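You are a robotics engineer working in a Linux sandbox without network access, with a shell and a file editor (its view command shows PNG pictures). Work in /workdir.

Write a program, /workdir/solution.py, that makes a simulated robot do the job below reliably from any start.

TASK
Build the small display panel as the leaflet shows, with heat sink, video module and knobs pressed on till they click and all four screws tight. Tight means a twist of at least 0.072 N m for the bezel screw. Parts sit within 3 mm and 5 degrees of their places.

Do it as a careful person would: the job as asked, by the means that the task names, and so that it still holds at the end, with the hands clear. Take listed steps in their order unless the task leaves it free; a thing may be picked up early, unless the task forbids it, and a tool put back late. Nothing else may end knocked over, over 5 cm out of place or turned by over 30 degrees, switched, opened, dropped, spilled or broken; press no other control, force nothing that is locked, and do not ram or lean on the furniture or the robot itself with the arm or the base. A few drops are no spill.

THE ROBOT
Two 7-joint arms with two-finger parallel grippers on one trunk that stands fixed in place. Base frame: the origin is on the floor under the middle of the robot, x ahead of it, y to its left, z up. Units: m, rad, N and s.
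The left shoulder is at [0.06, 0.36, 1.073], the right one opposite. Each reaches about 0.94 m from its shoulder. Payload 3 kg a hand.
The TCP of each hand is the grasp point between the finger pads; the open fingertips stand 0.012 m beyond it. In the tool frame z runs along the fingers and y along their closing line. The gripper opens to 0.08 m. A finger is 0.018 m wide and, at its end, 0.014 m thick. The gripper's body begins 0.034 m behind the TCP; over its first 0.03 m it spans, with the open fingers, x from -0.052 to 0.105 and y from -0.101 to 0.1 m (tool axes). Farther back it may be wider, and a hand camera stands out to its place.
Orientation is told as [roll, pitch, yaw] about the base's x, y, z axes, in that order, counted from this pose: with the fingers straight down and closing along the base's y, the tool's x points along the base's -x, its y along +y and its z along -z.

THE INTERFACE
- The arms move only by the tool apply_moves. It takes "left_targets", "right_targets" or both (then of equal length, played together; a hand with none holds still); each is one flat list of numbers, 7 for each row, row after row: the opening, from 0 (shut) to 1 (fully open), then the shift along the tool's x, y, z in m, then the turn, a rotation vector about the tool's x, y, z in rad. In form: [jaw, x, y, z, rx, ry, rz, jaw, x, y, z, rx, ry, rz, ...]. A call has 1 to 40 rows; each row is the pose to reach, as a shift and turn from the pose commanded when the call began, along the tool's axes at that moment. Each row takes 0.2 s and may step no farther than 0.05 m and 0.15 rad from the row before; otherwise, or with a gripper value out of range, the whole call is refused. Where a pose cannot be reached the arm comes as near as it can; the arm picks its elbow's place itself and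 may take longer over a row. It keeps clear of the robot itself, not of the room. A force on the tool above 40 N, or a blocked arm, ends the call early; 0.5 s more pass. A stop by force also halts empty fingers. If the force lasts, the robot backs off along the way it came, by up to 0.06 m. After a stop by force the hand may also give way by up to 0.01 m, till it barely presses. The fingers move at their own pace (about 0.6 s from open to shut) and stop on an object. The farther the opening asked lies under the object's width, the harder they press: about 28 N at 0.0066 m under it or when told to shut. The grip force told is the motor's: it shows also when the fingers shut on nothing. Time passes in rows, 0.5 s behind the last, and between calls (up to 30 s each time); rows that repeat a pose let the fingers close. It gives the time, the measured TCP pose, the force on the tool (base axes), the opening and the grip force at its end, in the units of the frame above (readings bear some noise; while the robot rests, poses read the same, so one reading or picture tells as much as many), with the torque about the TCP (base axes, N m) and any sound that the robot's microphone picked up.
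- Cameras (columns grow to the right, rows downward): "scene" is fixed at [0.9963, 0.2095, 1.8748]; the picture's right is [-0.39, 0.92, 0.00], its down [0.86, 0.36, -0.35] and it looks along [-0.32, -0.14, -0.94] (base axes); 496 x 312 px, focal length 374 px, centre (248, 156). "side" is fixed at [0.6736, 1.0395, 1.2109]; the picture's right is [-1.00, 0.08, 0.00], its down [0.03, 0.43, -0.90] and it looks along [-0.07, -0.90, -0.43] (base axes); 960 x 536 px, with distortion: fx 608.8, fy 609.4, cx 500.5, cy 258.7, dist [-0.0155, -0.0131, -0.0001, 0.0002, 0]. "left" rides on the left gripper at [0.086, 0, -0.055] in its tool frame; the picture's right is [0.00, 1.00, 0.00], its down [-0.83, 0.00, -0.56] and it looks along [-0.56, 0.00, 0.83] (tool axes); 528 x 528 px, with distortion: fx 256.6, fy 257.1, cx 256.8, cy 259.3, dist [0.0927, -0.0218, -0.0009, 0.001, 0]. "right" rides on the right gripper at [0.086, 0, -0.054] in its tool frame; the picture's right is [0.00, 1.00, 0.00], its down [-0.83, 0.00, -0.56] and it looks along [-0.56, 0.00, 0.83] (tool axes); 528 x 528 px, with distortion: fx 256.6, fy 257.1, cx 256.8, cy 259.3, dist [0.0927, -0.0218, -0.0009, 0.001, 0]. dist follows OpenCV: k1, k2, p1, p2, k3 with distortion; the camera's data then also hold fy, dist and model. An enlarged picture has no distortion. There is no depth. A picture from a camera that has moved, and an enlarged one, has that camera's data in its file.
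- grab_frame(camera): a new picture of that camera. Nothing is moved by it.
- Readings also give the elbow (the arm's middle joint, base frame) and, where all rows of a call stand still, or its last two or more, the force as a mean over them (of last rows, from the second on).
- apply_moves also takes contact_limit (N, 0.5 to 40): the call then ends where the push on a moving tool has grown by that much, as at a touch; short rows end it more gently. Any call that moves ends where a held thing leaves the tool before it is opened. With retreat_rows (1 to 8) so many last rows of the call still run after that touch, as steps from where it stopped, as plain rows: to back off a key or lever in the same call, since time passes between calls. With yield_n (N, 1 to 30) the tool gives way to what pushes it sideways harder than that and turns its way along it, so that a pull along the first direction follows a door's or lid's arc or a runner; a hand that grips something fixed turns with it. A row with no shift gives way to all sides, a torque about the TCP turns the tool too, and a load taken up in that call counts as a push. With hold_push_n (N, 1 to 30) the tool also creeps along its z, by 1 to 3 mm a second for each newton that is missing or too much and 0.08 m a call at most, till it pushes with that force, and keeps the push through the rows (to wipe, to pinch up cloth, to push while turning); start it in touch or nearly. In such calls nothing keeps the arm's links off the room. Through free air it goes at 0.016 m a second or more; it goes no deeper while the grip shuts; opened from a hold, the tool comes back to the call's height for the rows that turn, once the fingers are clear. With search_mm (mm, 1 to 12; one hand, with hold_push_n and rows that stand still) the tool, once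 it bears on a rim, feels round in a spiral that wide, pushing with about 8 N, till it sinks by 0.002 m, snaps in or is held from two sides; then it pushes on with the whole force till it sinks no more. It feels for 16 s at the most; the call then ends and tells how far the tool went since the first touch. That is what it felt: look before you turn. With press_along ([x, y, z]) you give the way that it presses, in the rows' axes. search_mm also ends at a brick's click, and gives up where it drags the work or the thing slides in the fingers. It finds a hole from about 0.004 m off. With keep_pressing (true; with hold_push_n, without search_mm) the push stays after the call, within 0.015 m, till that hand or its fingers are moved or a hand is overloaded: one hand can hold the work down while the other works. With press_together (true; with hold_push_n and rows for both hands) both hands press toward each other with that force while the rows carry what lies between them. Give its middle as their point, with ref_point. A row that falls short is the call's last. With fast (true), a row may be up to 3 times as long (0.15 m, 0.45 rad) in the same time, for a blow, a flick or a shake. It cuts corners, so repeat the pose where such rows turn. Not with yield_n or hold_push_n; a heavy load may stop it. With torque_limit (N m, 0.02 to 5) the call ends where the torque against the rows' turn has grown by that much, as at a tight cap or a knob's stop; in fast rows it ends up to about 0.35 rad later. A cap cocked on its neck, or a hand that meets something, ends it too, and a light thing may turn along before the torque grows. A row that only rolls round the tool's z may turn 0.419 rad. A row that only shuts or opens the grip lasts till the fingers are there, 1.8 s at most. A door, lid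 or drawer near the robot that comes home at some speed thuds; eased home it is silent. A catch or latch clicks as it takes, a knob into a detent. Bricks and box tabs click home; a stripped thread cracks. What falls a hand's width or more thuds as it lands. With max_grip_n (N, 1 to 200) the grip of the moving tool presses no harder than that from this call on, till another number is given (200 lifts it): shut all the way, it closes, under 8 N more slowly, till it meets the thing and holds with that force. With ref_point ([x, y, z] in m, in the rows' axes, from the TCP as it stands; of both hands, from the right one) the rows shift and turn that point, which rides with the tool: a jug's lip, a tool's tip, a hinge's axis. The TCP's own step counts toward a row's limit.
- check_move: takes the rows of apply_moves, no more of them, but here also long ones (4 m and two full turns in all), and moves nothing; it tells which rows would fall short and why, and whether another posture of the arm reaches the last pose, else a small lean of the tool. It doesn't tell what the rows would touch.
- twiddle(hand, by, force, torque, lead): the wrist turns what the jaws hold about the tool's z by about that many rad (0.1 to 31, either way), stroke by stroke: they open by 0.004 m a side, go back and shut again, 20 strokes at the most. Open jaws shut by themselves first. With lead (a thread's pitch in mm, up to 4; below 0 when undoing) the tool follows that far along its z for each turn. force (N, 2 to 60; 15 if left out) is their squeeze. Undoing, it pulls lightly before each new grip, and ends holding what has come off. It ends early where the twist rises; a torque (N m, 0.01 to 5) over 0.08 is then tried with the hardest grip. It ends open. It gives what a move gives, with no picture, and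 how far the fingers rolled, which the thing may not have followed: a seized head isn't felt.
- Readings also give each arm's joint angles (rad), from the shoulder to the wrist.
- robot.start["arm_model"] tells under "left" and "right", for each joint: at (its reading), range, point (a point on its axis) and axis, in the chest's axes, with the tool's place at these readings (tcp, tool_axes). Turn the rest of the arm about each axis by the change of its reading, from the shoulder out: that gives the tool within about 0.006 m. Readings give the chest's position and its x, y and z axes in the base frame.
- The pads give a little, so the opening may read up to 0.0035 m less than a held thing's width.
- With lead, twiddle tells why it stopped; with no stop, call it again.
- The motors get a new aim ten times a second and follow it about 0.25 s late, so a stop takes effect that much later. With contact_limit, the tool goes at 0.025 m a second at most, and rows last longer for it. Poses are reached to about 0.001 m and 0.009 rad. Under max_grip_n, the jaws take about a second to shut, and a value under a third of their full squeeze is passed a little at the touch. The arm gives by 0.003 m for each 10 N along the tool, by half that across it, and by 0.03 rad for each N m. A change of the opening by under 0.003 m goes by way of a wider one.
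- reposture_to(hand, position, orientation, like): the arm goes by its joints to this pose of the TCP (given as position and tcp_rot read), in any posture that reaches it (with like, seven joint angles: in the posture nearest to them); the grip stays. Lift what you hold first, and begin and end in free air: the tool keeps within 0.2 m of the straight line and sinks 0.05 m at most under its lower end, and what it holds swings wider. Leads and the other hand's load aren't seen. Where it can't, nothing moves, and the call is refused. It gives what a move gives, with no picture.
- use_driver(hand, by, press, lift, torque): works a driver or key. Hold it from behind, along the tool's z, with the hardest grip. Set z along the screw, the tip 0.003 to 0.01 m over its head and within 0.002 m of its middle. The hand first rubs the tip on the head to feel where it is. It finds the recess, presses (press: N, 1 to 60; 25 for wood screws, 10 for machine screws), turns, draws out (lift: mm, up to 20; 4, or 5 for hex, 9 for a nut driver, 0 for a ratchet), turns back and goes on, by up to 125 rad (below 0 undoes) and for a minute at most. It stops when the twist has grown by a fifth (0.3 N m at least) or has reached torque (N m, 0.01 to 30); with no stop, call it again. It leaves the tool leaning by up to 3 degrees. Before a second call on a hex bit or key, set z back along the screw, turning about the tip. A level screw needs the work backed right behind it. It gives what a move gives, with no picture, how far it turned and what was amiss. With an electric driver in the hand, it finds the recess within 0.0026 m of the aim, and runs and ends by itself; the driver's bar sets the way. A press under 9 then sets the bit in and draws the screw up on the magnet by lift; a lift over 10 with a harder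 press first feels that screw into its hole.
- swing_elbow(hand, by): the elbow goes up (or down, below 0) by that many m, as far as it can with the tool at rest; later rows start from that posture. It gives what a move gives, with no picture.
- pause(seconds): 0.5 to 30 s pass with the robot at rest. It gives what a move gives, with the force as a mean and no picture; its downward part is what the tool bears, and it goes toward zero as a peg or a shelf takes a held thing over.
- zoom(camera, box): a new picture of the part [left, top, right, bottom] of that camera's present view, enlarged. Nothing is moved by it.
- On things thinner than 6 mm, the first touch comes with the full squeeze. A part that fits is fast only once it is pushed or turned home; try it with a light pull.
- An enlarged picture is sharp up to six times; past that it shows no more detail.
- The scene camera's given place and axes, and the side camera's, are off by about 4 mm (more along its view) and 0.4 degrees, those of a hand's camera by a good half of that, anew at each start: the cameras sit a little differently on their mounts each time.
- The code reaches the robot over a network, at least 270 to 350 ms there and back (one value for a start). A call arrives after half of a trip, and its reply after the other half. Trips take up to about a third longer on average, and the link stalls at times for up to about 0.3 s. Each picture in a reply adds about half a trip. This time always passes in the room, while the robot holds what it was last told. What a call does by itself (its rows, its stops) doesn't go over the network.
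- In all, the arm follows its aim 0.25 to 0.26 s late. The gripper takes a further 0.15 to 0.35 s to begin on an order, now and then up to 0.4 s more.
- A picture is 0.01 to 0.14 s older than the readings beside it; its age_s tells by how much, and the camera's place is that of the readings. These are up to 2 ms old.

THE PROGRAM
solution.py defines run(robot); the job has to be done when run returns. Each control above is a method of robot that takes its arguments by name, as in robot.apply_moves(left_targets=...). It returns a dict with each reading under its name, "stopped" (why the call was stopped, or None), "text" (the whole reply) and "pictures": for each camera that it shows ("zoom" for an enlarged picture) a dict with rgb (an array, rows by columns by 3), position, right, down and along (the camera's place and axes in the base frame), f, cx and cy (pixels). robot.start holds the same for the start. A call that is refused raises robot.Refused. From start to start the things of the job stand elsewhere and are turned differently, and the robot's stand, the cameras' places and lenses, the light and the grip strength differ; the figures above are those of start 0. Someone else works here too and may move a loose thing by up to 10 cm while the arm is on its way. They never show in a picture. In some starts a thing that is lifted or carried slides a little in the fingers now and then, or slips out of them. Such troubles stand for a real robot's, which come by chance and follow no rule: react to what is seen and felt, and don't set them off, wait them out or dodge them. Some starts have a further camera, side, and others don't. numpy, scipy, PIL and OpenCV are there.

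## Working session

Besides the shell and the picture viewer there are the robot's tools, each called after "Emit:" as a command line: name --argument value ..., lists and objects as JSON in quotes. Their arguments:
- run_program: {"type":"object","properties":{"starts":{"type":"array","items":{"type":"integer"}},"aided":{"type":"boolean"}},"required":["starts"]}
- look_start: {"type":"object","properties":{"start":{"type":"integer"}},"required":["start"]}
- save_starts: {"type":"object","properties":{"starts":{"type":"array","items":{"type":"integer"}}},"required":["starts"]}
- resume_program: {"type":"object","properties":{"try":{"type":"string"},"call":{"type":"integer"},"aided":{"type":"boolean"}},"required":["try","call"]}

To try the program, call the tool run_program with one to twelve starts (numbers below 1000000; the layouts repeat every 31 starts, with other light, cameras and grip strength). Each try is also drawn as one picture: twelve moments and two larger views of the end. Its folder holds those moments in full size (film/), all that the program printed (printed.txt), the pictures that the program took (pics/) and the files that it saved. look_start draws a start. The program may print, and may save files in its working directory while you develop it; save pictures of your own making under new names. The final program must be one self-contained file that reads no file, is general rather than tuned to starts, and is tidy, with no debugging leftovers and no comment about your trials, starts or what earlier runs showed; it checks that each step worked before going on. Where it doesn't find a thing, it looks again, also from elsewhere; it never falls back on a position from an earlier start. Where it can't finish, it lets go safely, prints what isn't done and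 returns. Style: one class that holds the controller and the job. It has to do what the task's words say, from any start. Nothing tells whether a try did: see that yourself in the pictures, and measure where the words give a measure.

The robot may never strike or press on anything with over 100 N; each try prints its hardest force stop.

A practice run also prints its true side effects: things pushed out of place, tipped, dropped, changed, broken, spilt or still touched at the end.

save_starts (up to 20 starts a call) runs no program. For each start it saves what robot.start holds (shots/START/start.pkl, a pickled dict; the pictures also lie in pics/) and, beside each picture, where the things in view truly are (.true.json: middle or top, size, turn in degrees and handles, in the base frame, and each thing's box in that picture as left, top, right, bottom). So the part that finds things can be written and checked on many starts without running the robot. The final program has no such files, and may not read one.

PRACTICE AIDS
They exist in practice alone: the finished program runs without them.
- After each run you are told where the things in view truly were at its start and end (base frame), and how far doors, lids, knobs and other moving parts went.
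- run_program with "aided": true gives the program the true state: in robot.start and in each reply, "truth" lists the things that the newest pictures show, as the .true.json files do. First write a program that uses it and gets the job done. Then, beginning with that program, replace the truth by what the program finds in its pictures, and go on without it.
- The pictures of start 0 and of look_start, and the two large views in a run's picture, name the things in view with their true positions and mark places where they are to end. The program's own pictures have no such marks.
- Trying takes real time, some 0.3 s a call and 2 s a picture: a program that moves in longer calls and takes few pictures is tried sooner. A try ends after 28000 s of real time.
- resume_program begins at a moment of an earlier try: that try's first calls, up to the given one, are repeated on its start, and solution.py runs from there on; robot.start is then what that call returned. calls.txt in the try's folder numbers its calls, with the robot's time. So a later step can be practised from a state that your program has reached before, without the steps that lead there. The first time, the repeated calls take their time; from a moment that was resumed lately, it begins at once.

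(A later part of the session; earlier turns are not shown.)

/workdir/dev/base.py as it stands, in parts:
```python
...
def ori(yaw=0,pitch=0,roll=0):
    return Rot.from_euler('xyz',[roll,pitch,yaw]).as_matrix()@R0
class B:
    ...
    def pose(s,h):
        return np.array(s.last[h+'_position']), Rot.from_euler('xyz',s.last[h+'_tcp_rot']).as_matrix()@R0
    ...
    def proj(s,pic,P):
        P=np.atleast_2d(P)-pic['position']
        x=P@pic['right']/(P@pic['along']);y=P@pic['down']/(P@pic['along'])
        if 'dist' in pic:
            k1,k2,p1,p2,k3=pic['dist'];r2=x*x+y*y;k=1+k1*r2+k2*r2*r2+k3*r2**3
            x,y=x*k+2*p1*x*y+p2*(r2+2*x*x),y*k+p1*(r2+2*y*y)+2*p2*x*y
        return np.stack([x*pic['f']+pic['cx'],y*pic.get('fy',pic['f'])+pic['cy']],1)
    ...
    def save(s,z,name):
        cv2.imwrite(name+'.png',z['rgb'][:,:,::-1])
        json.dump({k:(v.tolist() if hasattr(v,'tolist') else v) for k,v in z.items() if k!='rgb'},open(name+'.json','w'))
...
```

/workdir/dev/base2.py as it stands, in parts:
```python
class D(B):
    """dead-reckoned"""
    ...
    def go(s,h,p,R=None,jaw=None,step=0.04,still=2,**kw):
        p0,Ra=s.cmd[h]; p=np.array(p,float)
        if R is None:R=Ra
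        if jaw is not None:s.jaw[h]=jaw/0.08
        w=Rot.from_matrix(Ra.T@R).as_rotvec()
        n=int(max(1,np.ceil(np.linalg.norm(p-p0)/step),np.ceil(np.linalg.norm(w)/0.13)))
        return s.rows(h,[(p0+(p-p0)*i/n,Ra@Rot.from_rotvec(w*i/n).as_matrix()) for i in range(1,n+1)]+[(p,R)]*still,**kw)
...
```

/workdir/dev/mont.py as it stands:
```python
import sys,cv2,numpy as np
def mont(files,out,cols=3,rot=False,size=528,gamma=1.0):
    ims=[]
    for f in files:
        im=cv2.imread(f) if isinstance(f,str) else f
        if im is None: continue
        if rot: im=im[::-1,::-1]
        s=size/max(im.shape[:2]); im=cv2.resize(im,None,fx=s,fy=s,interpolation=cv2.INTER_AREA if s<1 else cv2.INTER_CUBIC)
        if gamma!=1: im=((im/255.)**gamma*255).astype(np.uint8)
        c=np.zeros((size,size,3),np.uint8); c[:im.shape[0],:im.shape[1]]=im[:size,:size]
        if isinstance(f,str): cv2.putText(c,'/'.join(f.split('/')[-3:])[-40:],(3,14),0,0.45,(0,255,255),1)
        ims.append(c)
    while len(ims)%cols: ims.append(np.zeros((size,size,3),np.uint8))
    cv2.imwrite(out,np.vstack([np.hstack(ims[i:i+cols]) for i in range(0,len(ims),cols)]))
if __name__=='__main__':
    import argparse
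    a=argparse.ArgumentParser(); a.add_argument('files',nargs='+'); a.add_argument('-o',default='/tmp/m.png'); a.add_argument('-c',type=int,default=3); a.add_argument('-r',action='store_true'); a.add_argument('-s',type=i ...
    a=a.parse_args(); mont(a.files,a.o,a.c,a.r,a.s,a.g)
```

View /workdir/pics/m.png

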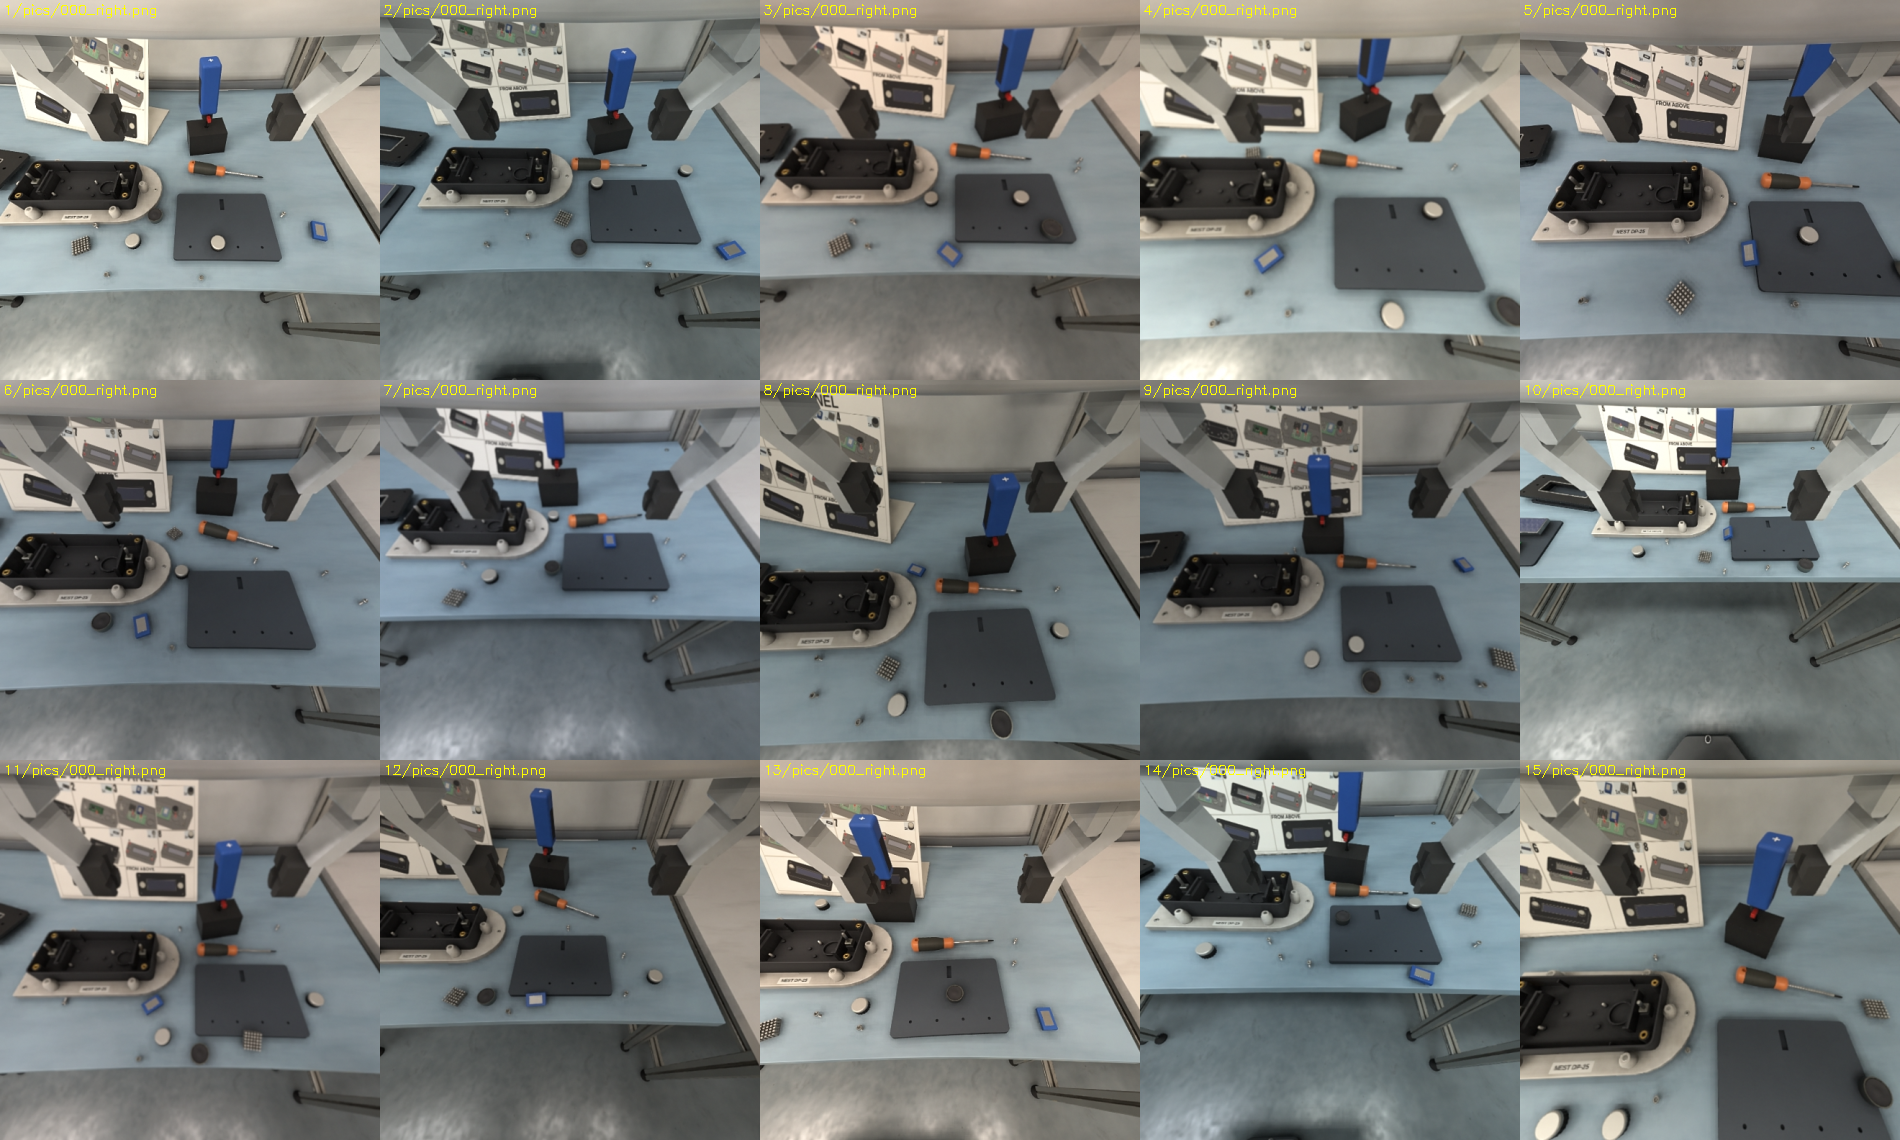

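```bash
cd /workdir && python -c "
import pickle,numpy as np
for s in range(20):
    d=pickle.load(open(f'shots/{s}/start.pkl','rb')); print(s,d['left_position'],d['left_tcp_rot'],d['right_position'],d['right_tcp_rot'],d['left_gripper_width'])
"
cat dev/base.py dev/base2.py > solution.py && cat >> solution.py <<'EOF'
ST=[('left',0.56,0.40,0,0),('left',0.78,0.40,0,-0.1),('left',0.76,0.13,-0.5,-0.1),('left',0.56,0.08,-0.3,0),
    ('right',0.56,-0.42,0,0),('right',0.78,-0.42,0,-0.1),('right',0.77,-0.13,0.4,-0.1),('right',0.56,-0.15,0.3,0)]
def run(robot):
    b=D(robot); out=[]; T=[]
    for h,s in(('left',1),('right',-1)):
        p=b.cmd[h][0]; b.go(h,[p[0],p[1],max(p[2],1.05)],still=0); b.go(h,[0.5,0.42*s,1.05],ori(0),jaw=0.08)
    for i,(h,x,y,yaw,pitch) in enumerate(ST):
        if i==4: b.go('left',[0.5,0.42,1.05],ori(0))
        b.go(h,[x,y,1.045],ori(yaw,pitch))
        r=robot.zoom(camera=h,box=[107,5,407,305]); out.append(('survey',i,h,r['pictures']['zoom'],b.pose(h),None))
        tr=r['truth']
        for t in tr:
            if not any(o['name']==t['name'] and o['centre']==t['centre'] for o in T): T.append(dict(t,station=i))
        p,R=b.pose(h); pic=dict(robot.start['pictures'][h]); pic['position']=p+R@[0.0856,0,-0.0545]; pic['right']=R[:,1]; pic['along']=R@[-0.5625,0,0.8268]; pic['down']=R@[-0.8268,0,-0.5625]
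        for t in tr:
            n=t['name']
            size={'bezel screw':0.075,'control knob':0.09,'round speaker':0.09,'heat sink':0.09,'video module':0.09,'main board':0.15,'display module':0.21,'panel bezel':0.31,'panel housing':0.31,'electric cross screwdriver':0.22}.get(n)
            if not size: continue
            u,v=b.proj(pic,t['centre'])[0]; d=(np.array(t['centre'])-pic['position'])@pic['along']; hw=size/2/d*pic['f']
            if not(80<u<435 and 10<v<(300 if 'electric' not in n else 420)): continue
            u=np.clip(u,hw,528-hw); v=np.clip(v,hw,528-hw)
            try: out.append((n,i,h,robot.zoom(camera=h,box=[int(u-hw),int(v-hw),int(u-hw)+int(2*hw),int(v-hw)+int(2*hw)])['pictures']['zoom'],b.pose(h),t))
            except robot.Refused as e: print(e)
    meta=[]
    for k,o in enumerate(out):
        b.save(o[3],'k%02d'%k); meta.append((o[0],o[1],o[2],'k%02d'%k,o[4],o[5]))
    pickle.dump((meta,T),open('meta.pkl','wb'))
    print(len(out))
EOF
```

```text
0 [0.5829, 0.2852, 1.0698] [0.0, 0.0, 0.0] [0.5011, -0.1621, 1.0926] [0.0, 0.0, 0.0] 0.0798
1 [0.5777, 0.3512, 1.0719] [0.0, 0.0, 0.0] [0.56, -0.1761, 1.0811] [0.0, 0.0, 0.0] 0.08
2 [0.6072, 0.2876, 1.0547] [0.0, 0.0, 0.0] [0.4714, -0.2451, 1.0693] [0.0, 0.0, 0.0] 0.08
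3 [0.5822, 0.3361, 1.0179] [0.0, 0.0, 0.0] [0.5406, -0.1771, 1.029] [0.0, 0.0, 0.0] 0.08
4 [0.5417, 0.3343, 1.0609] [0.0, 0.0, 0.0] [0.6185, -0.2308, 1.0061] [0.0, 0.0, 0.0] 0.0797
5 [0.4335, 0.3419, 1.0855] [0.0, 0.0, 0.0] [0.6232, -0.1081, 1.0149] [0.0, 0.0, 0.0] 0.0801
6 [0.4635, 0.3085, 1.0438] [0.0, 0.0, 0.0] [0.5844, -0.1433, 1.0318] [0.0, 0.0, 0.0] 0.0802
7 [0.4839, 0.3624, 1.0779] [0.0, 0.0, 0.0] [0.5237, -0.1554, 1.0271] [0.0, 0.0, 0.0] 0.08
8 [0.5263, 0.303, 1.0416] [0.0, 0.0, 0.0] [0.6049, -0.2259, 1.0813] [0.0, 0.0, 0.002] 0.0799
9 [0.5436, 0.1931, 1.0588] [0.0, 0.0, 0.0] [0.4999, -0.2178, 1.0816] [0.0, 0.0, 0.0] 0.0799
10 [0.5425, 0.3828, 1.0126] [0.0, 0.0, 0.0] [0.409, -0.0352, 1.0677] [0.0, 0.0, 0.0] 0.0799
11 [0.5858, 0.3446, 1.0422] [0.0, 0.0, 0.0] [0.584, -0.1277, 1.0898] [0.0, 0.0, 0.0] 0.0798
12 [0.6359, 0.2347, 1.0017] [0.0, 0.0, 0.0] [0.5629, -0.3201, 1.069] [0.0, 0.0, 0.0] 0.08
13 [0.6541, 0.1696, 1.0339] [0.0, 0.0, 0.0] [0.5269, -0.3384, 1.0589] [0.0, 0.0, 0.0] 0.0798
14 [0.5942, 0.2801, 1.0807] [0.0, 0.0, 0.0] [0.4689, -0.2423, 1.0087] [0.0, 0.0, 0.0] 0.0802
15 [0.5114, 0.3697, 1.1006] [0.0, 0.0, 0.0] [0.6789, -0.1252, 1.0441] [0.0, 0.0, 0.0] 0.0801
16 [0.483, 0.3314, 1.0085] [0.0, 0.0, 0.0] [0.5065, -0.1576, 1.0246] [0.0, 0.0, 0.0] 0.0798
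17 [0.5066, 0.2346, 1.053] [0.0, 0.0, 0.0] [0.5974, -0.241, 1.1059] [0.0, 0.0, 0.0] 0.08
18 [0.5878, 0.2074, 1.0183] [0.0, 0.0, 0.0] [0.6337, -0.2772, 1.0803] [0.0, 0.0, 0.0] 0.0799
19 [0.5556, 0.3915, 1.0503] [0.0, 0.0, 0.0] [0.5442, -0.0993, 1.1024] [0.0, 0.0, 0.0] 0.0798
```

Emit:
run_program --starts '[5,11]' --aided true

```text
start 5: the program ran to its end; ended at 48 s after 54 calls; force stops 0; side effects: none; picture: runs/018_start5/film.png
truly, at the start (base frame, m): main board middle [0.608, 0.364, 0.758], turned -86.0 degrees; round speaker middle [0.607, -0.407, 0.755], turned 150.0 degrees; display module middle [0.687, 0.371, 0.758], turned -86.0 degrees; panel bezel middle [0.869, 0.407, 0.762], turned -78.0 degrees; heat sink middle [0.566, -0.059, 0.746], turned -129.0 degrees; video module middle [0.631, -0.172, 0.748], turned 91.0 degrees; bezel screw middle [0.566, 0.081, 0.748], turned -99.0 degrees; bezel screw middle [0.736, -0.149, 0.743], turned 98.0 degrees; bezel screw middle [0.559, -0.227, 0.748], turned 64.0 degrees; bezel screw middle [0.653, -0.063, 0.748], turned 145.0 degrees; control knob middle [0.659, -0.272, 0.76], turned 165.0 degrees; control knob middle [0.57, -0.481, 0.749], turned 155.0 degrees; panel housing middle [0.745, 0.04, 0.784], turned -90.0 degrees; small parts board middle [0.655, -0.29, 0.745], turned -90.0 degrees; electric cross screwdriver middle [0.893, -0.276, 0.899], turned -104.0 degrees; way bar (green end pushed in: it drives in; red: o middle [0.888, -0.275, 0.848], slid to 0.005 (shut -0.005, open 0.005)
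truly, at the end (base frame, m): main board middle [0.608, 0.364, 0.758], turned -86.0 degrees; round speaker middle [0.607, -0.407, 0.755], turned 150.0 degrees; display module middle [0.687, 0.371, 0.758], turned -86.0 degrees; panel bezel middle [0.869, 0.407, 0.762], turned -78.0 degrees; heat sink middle [0.566, -0.059, 0.746], turned -129.0 degrees; video module middle [0.631, -0.172, 0.748], turned 91.0 degrees; bezel screw middle [0.566, 0.081, 0.748], turned -99.0 degrees; bezel screw middle [0.736, -0.149, 0.743], turned 98.0 degrees; bezel screw middle [0.559, -0.227, 0.748], turned 64.0 degrees; bezel screw middle [0.653, -0.063, 0.748], turned 145.0 degrees; control knob middle [0.659, -0.272, 0.76], turned 165.0 degrees; control knob middle [0.57, -0.481, 0.749], turned 155.0 degrees; small parts board middle [0.655, -0.29, 0.745], turned -90.0 degrees; display rest middle [0.648, 0.367, 0.746], turned -86.0 degrees; electric cross screwdriver middle [0.893, -0.276, 0.899], turned -104.0 degrees; panel housing middle [0.745, 0.04, 0.784], turned -90.0 degrees
truly, parts that move: way bar (green end pushed in: it drives in; red: o slides from -5 (shut) to 5 (open) mm: 5 at the start, 5 to 5 on the way, 5 at the end; electric cross screwdriver shaft turns from 0 (shut) to 360 (open) degrees: 0 at the start, 0 to 0 on the way, 0 at the end
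41

start 11: the program ran to its end; ended at 52 s after 52 calls; force stops 0; side effects: none; picture: runs/018_start11/film.png
truly, at the start (base frame, m): main board middle [0.61, 0.429, 0.758], turned -97.0 degrees; round speaker middle [0.544, -0.138, 0.747], turned -15.0 degrees; display module middle [0.689, 0.42, 0.758], turned -97.0 degrees; panel bezel middle [0.878, 0.455, 0.762], turned -109.0 degrees; heat sink middle [0.567, -0.237, 0.754], turned -7.0 degrees; video module middle [0.635, -0.038, 0.747], turned 36.0 degrees; bezel screw middle [0.537, -0.029, 0.748], turned 102.0 degrees; bezel screw middle [0.852, -0.086, 0.748], turned -122.0 degrees; bezel screw middle [0.648, 0.148, 0.743], turned -70.0 degrees; bezel screw middle [0.856, -0.359, 0.748], turned -179.0 degrees; control knob middle [0.572, -0.067, 0.749], turned -169.0 degrees; control knob middle [0.649, -0.384, 0.749], turned 79.0 degrees; display rest middle [0.649, 0.425, 0.746], turned -97.0 degrees; electric cross screwdriver middle [0.86, -0.191, 0.899], turned -78.0 degrees; small parts board middle [0.655, -0.24, 0.745], turned -90.0 degrees; way bar (green end pushed in: it drives in; red: o middle [0.856, -0.191, 0.848], slid to 0.005 (shut -0.005, open 0.005)
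truly, at the end (base frame, m): main board middle [0.61, 0.429, 0.758], turned -97.0 degrees; round speaker middle [0.544, -0.138, 0.747], turned -15.0 degrees; display module middle [0.689, 0.42, 0.758], turned -97.0 degrees; panel bezel middle [0.878, 0.455, 0.762], turned -109.0 degrees; heat sink middle [0.567, -0.237, 0.754], turned -7.0 degrees; video module middle [0.635, -0.038, 0.747], turned 36.0 degrees; bezel screw middle [0.537, -0.029, 0.748], turned 102.0 degrees; bezel screw middle [0.852, -0.086, 0.748], turned -122.0 degrees; bezel screw middle [0.648, 0.148, 0.743], turned -70.0 degrees; bezel screw middle [0.856, -0.359, 0.748], turned -179.0 degrees; control knob middle [0.572, -0.067, 0.749], turned -169.0 degrees; control knob middle [0.649, -0.384, 0.749], turned 79.0 degrees; small parts board middle [0.655, -0.24, 0.745], turned -90.0 degrees; electric cross screwdriver middle [0.86, -0.191, 0.899], turned -78.0 degrees; display rest middle [0.649, 0.425, 0.746], turned -97.0 degrees; way bar (green end pushed in: it drives in; red: o middle [0.856, -0.191, 0.848], slid to 0.005 (shut -0.005, open 0.005)
truly, parts that move: way bar (green end pushed in: it drives in; red: o slides from -5 (shut) to 5 (open) mm: 5 at the start, 5 to 5 on the way, 5 at the end; electric cross screwdriver shaft turns from 0 (shut) to 360 (open) degrees: 0 at the start, 0 to 0 on the way, 0 at the end
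39
```

```bash
cd /workdir; ls runs; python dev/mont.py runs/018_start5/k*.png -o pics/m.png -c 8 -s 240 -r
```

```text
002_start0
003_start0
004_start0
005_start0
006_start0
007_start0
008_start0
009_start0
010_start0
011_start0
012_start0
013_start0
014_start0
015_start0
016_start0
017_start0
018_start11
018_start5
```

View /workdir/pics/m.png

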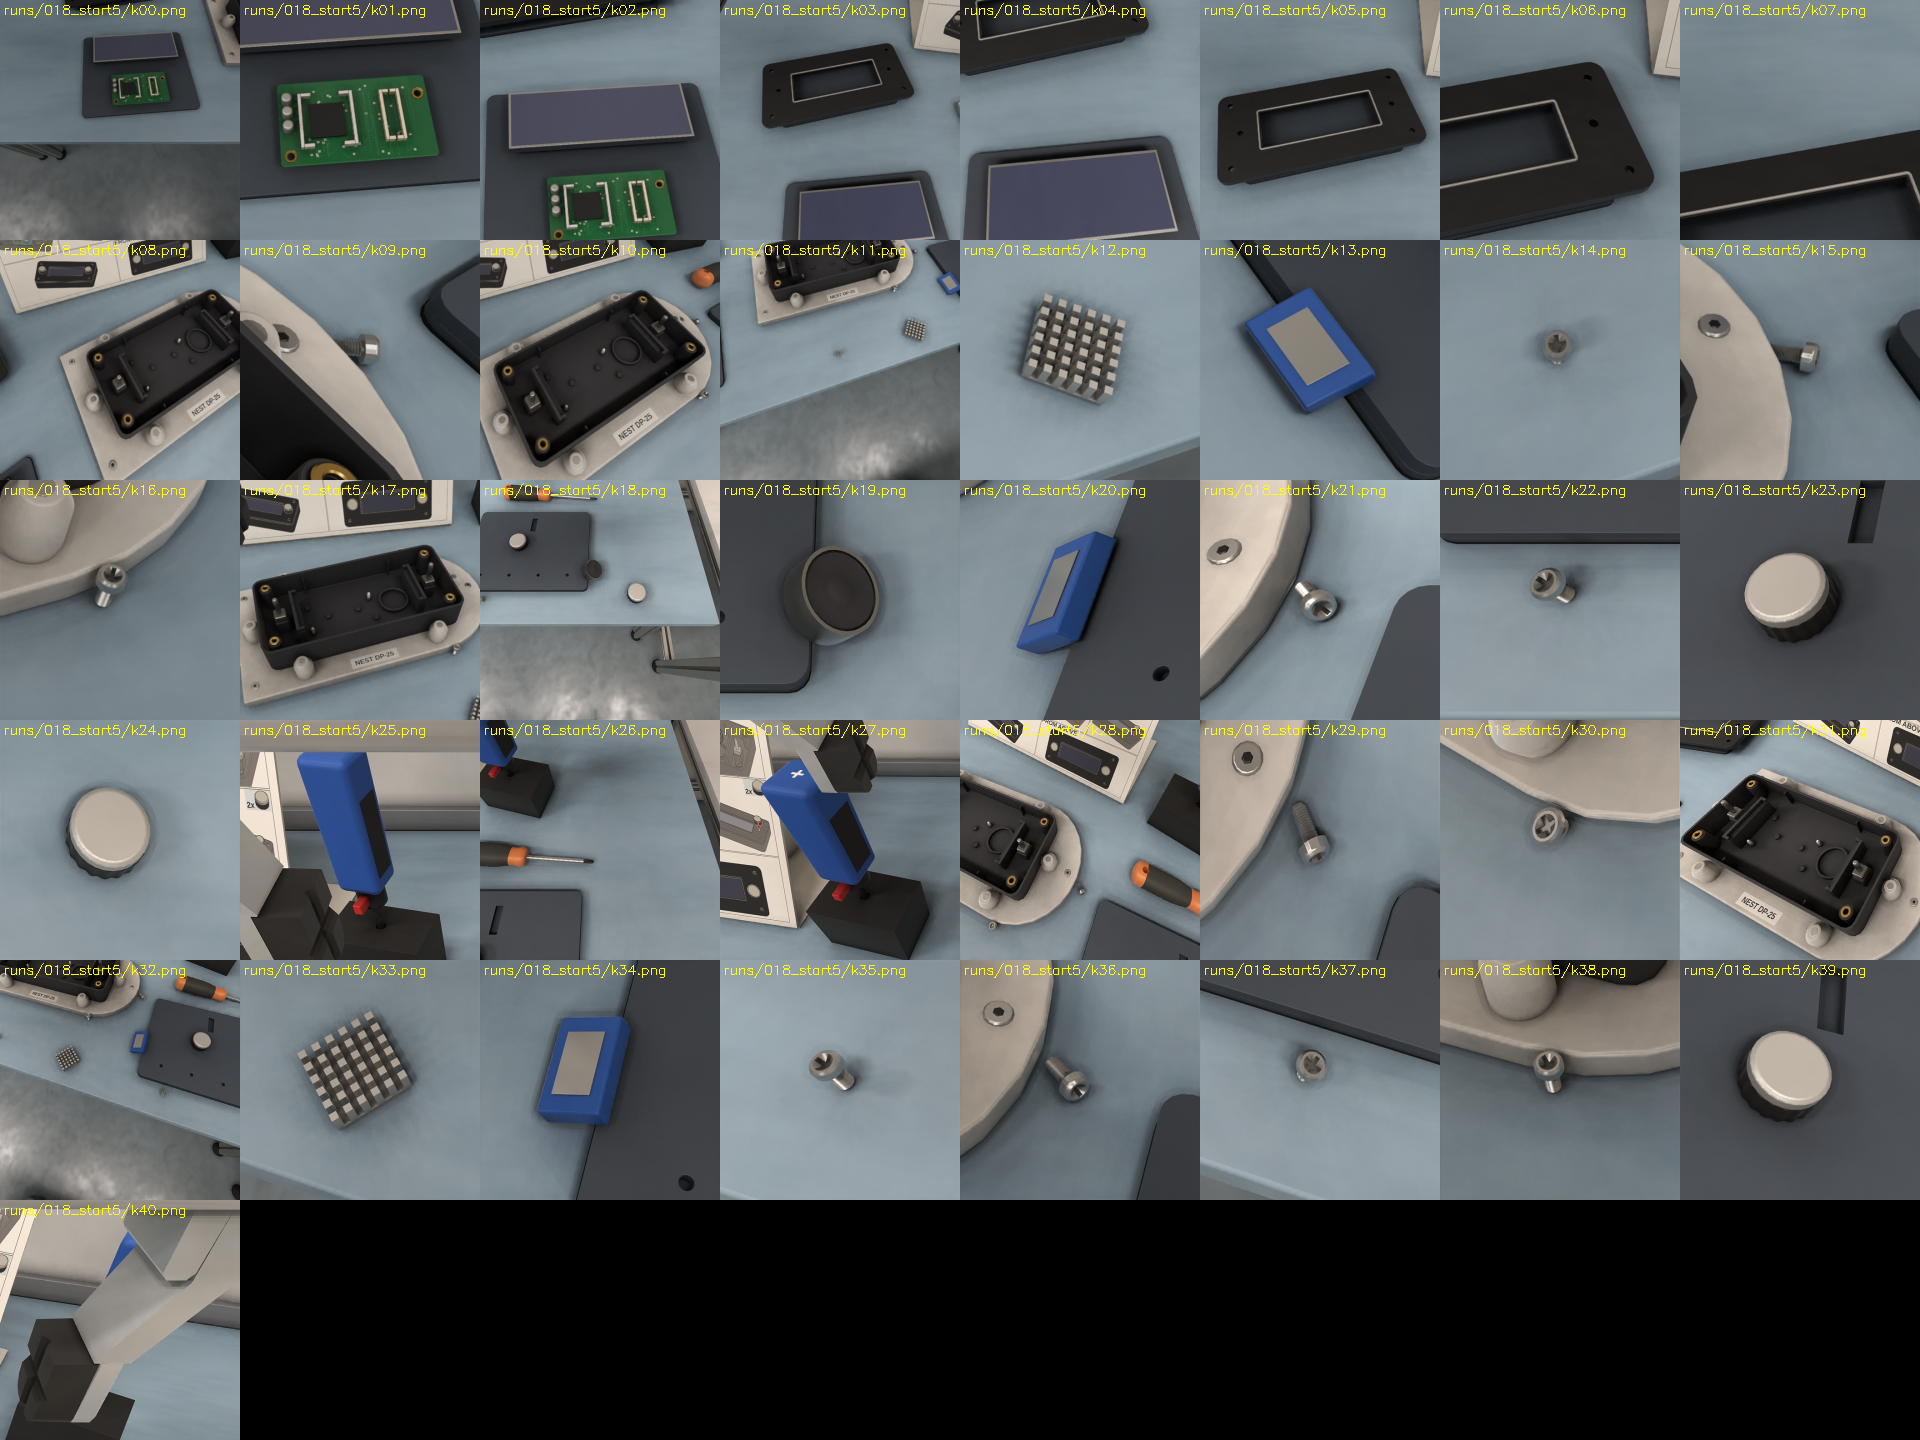

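```bash
cd /workdir && python - <<'EOF'
s=open('solution.py').read()
a=s.index("ST=["); b=s.index("def run(robot)")
s=s[:a]+s[b:]
s=s.replace("""    for i,(h,x,y,yaw,pitch) in enumerate(ST):
""","""    b.go('left',[0.62,0.15,1.045],ori(-0.5)); r=robot.grab_frame(camera='left'); out.append(('first',-1,'left',r['pictures']['left'],b.pose('left'),None))
    hx,hy,_=[t for t in r['truth'] if t['name']=='panel housing'][0]['centre']
    ST=[('left',hx-.085,hy+.33,0,0),('left',hx+.06,hy+.33,0,-0.15),('left',hx+.06,hy+.05,-0.9,-0.1),('left',hx-.085,hy+.03,0,0),
    ('right',hx-.085,hy-.48,0,0),('right',hx+.06,hy-.46,0,-0.15),('right',hx+.06,hy-.2,0.6,-0.1),('right',hx-.085,hy-.22,0.1,0)]
    for i,(h,x,y,yaw,pitch) in enumerate(ST):
        x=min(x,0.06+np.sqrt(0.79**2-(y-(0.36 if h=='left' else -0.36))**2))
""")
s=s.replace(",'electric cross screwdriver':0.22","")
open('solution.py','w').write(s)
EOF
```

```text
(no output)
```

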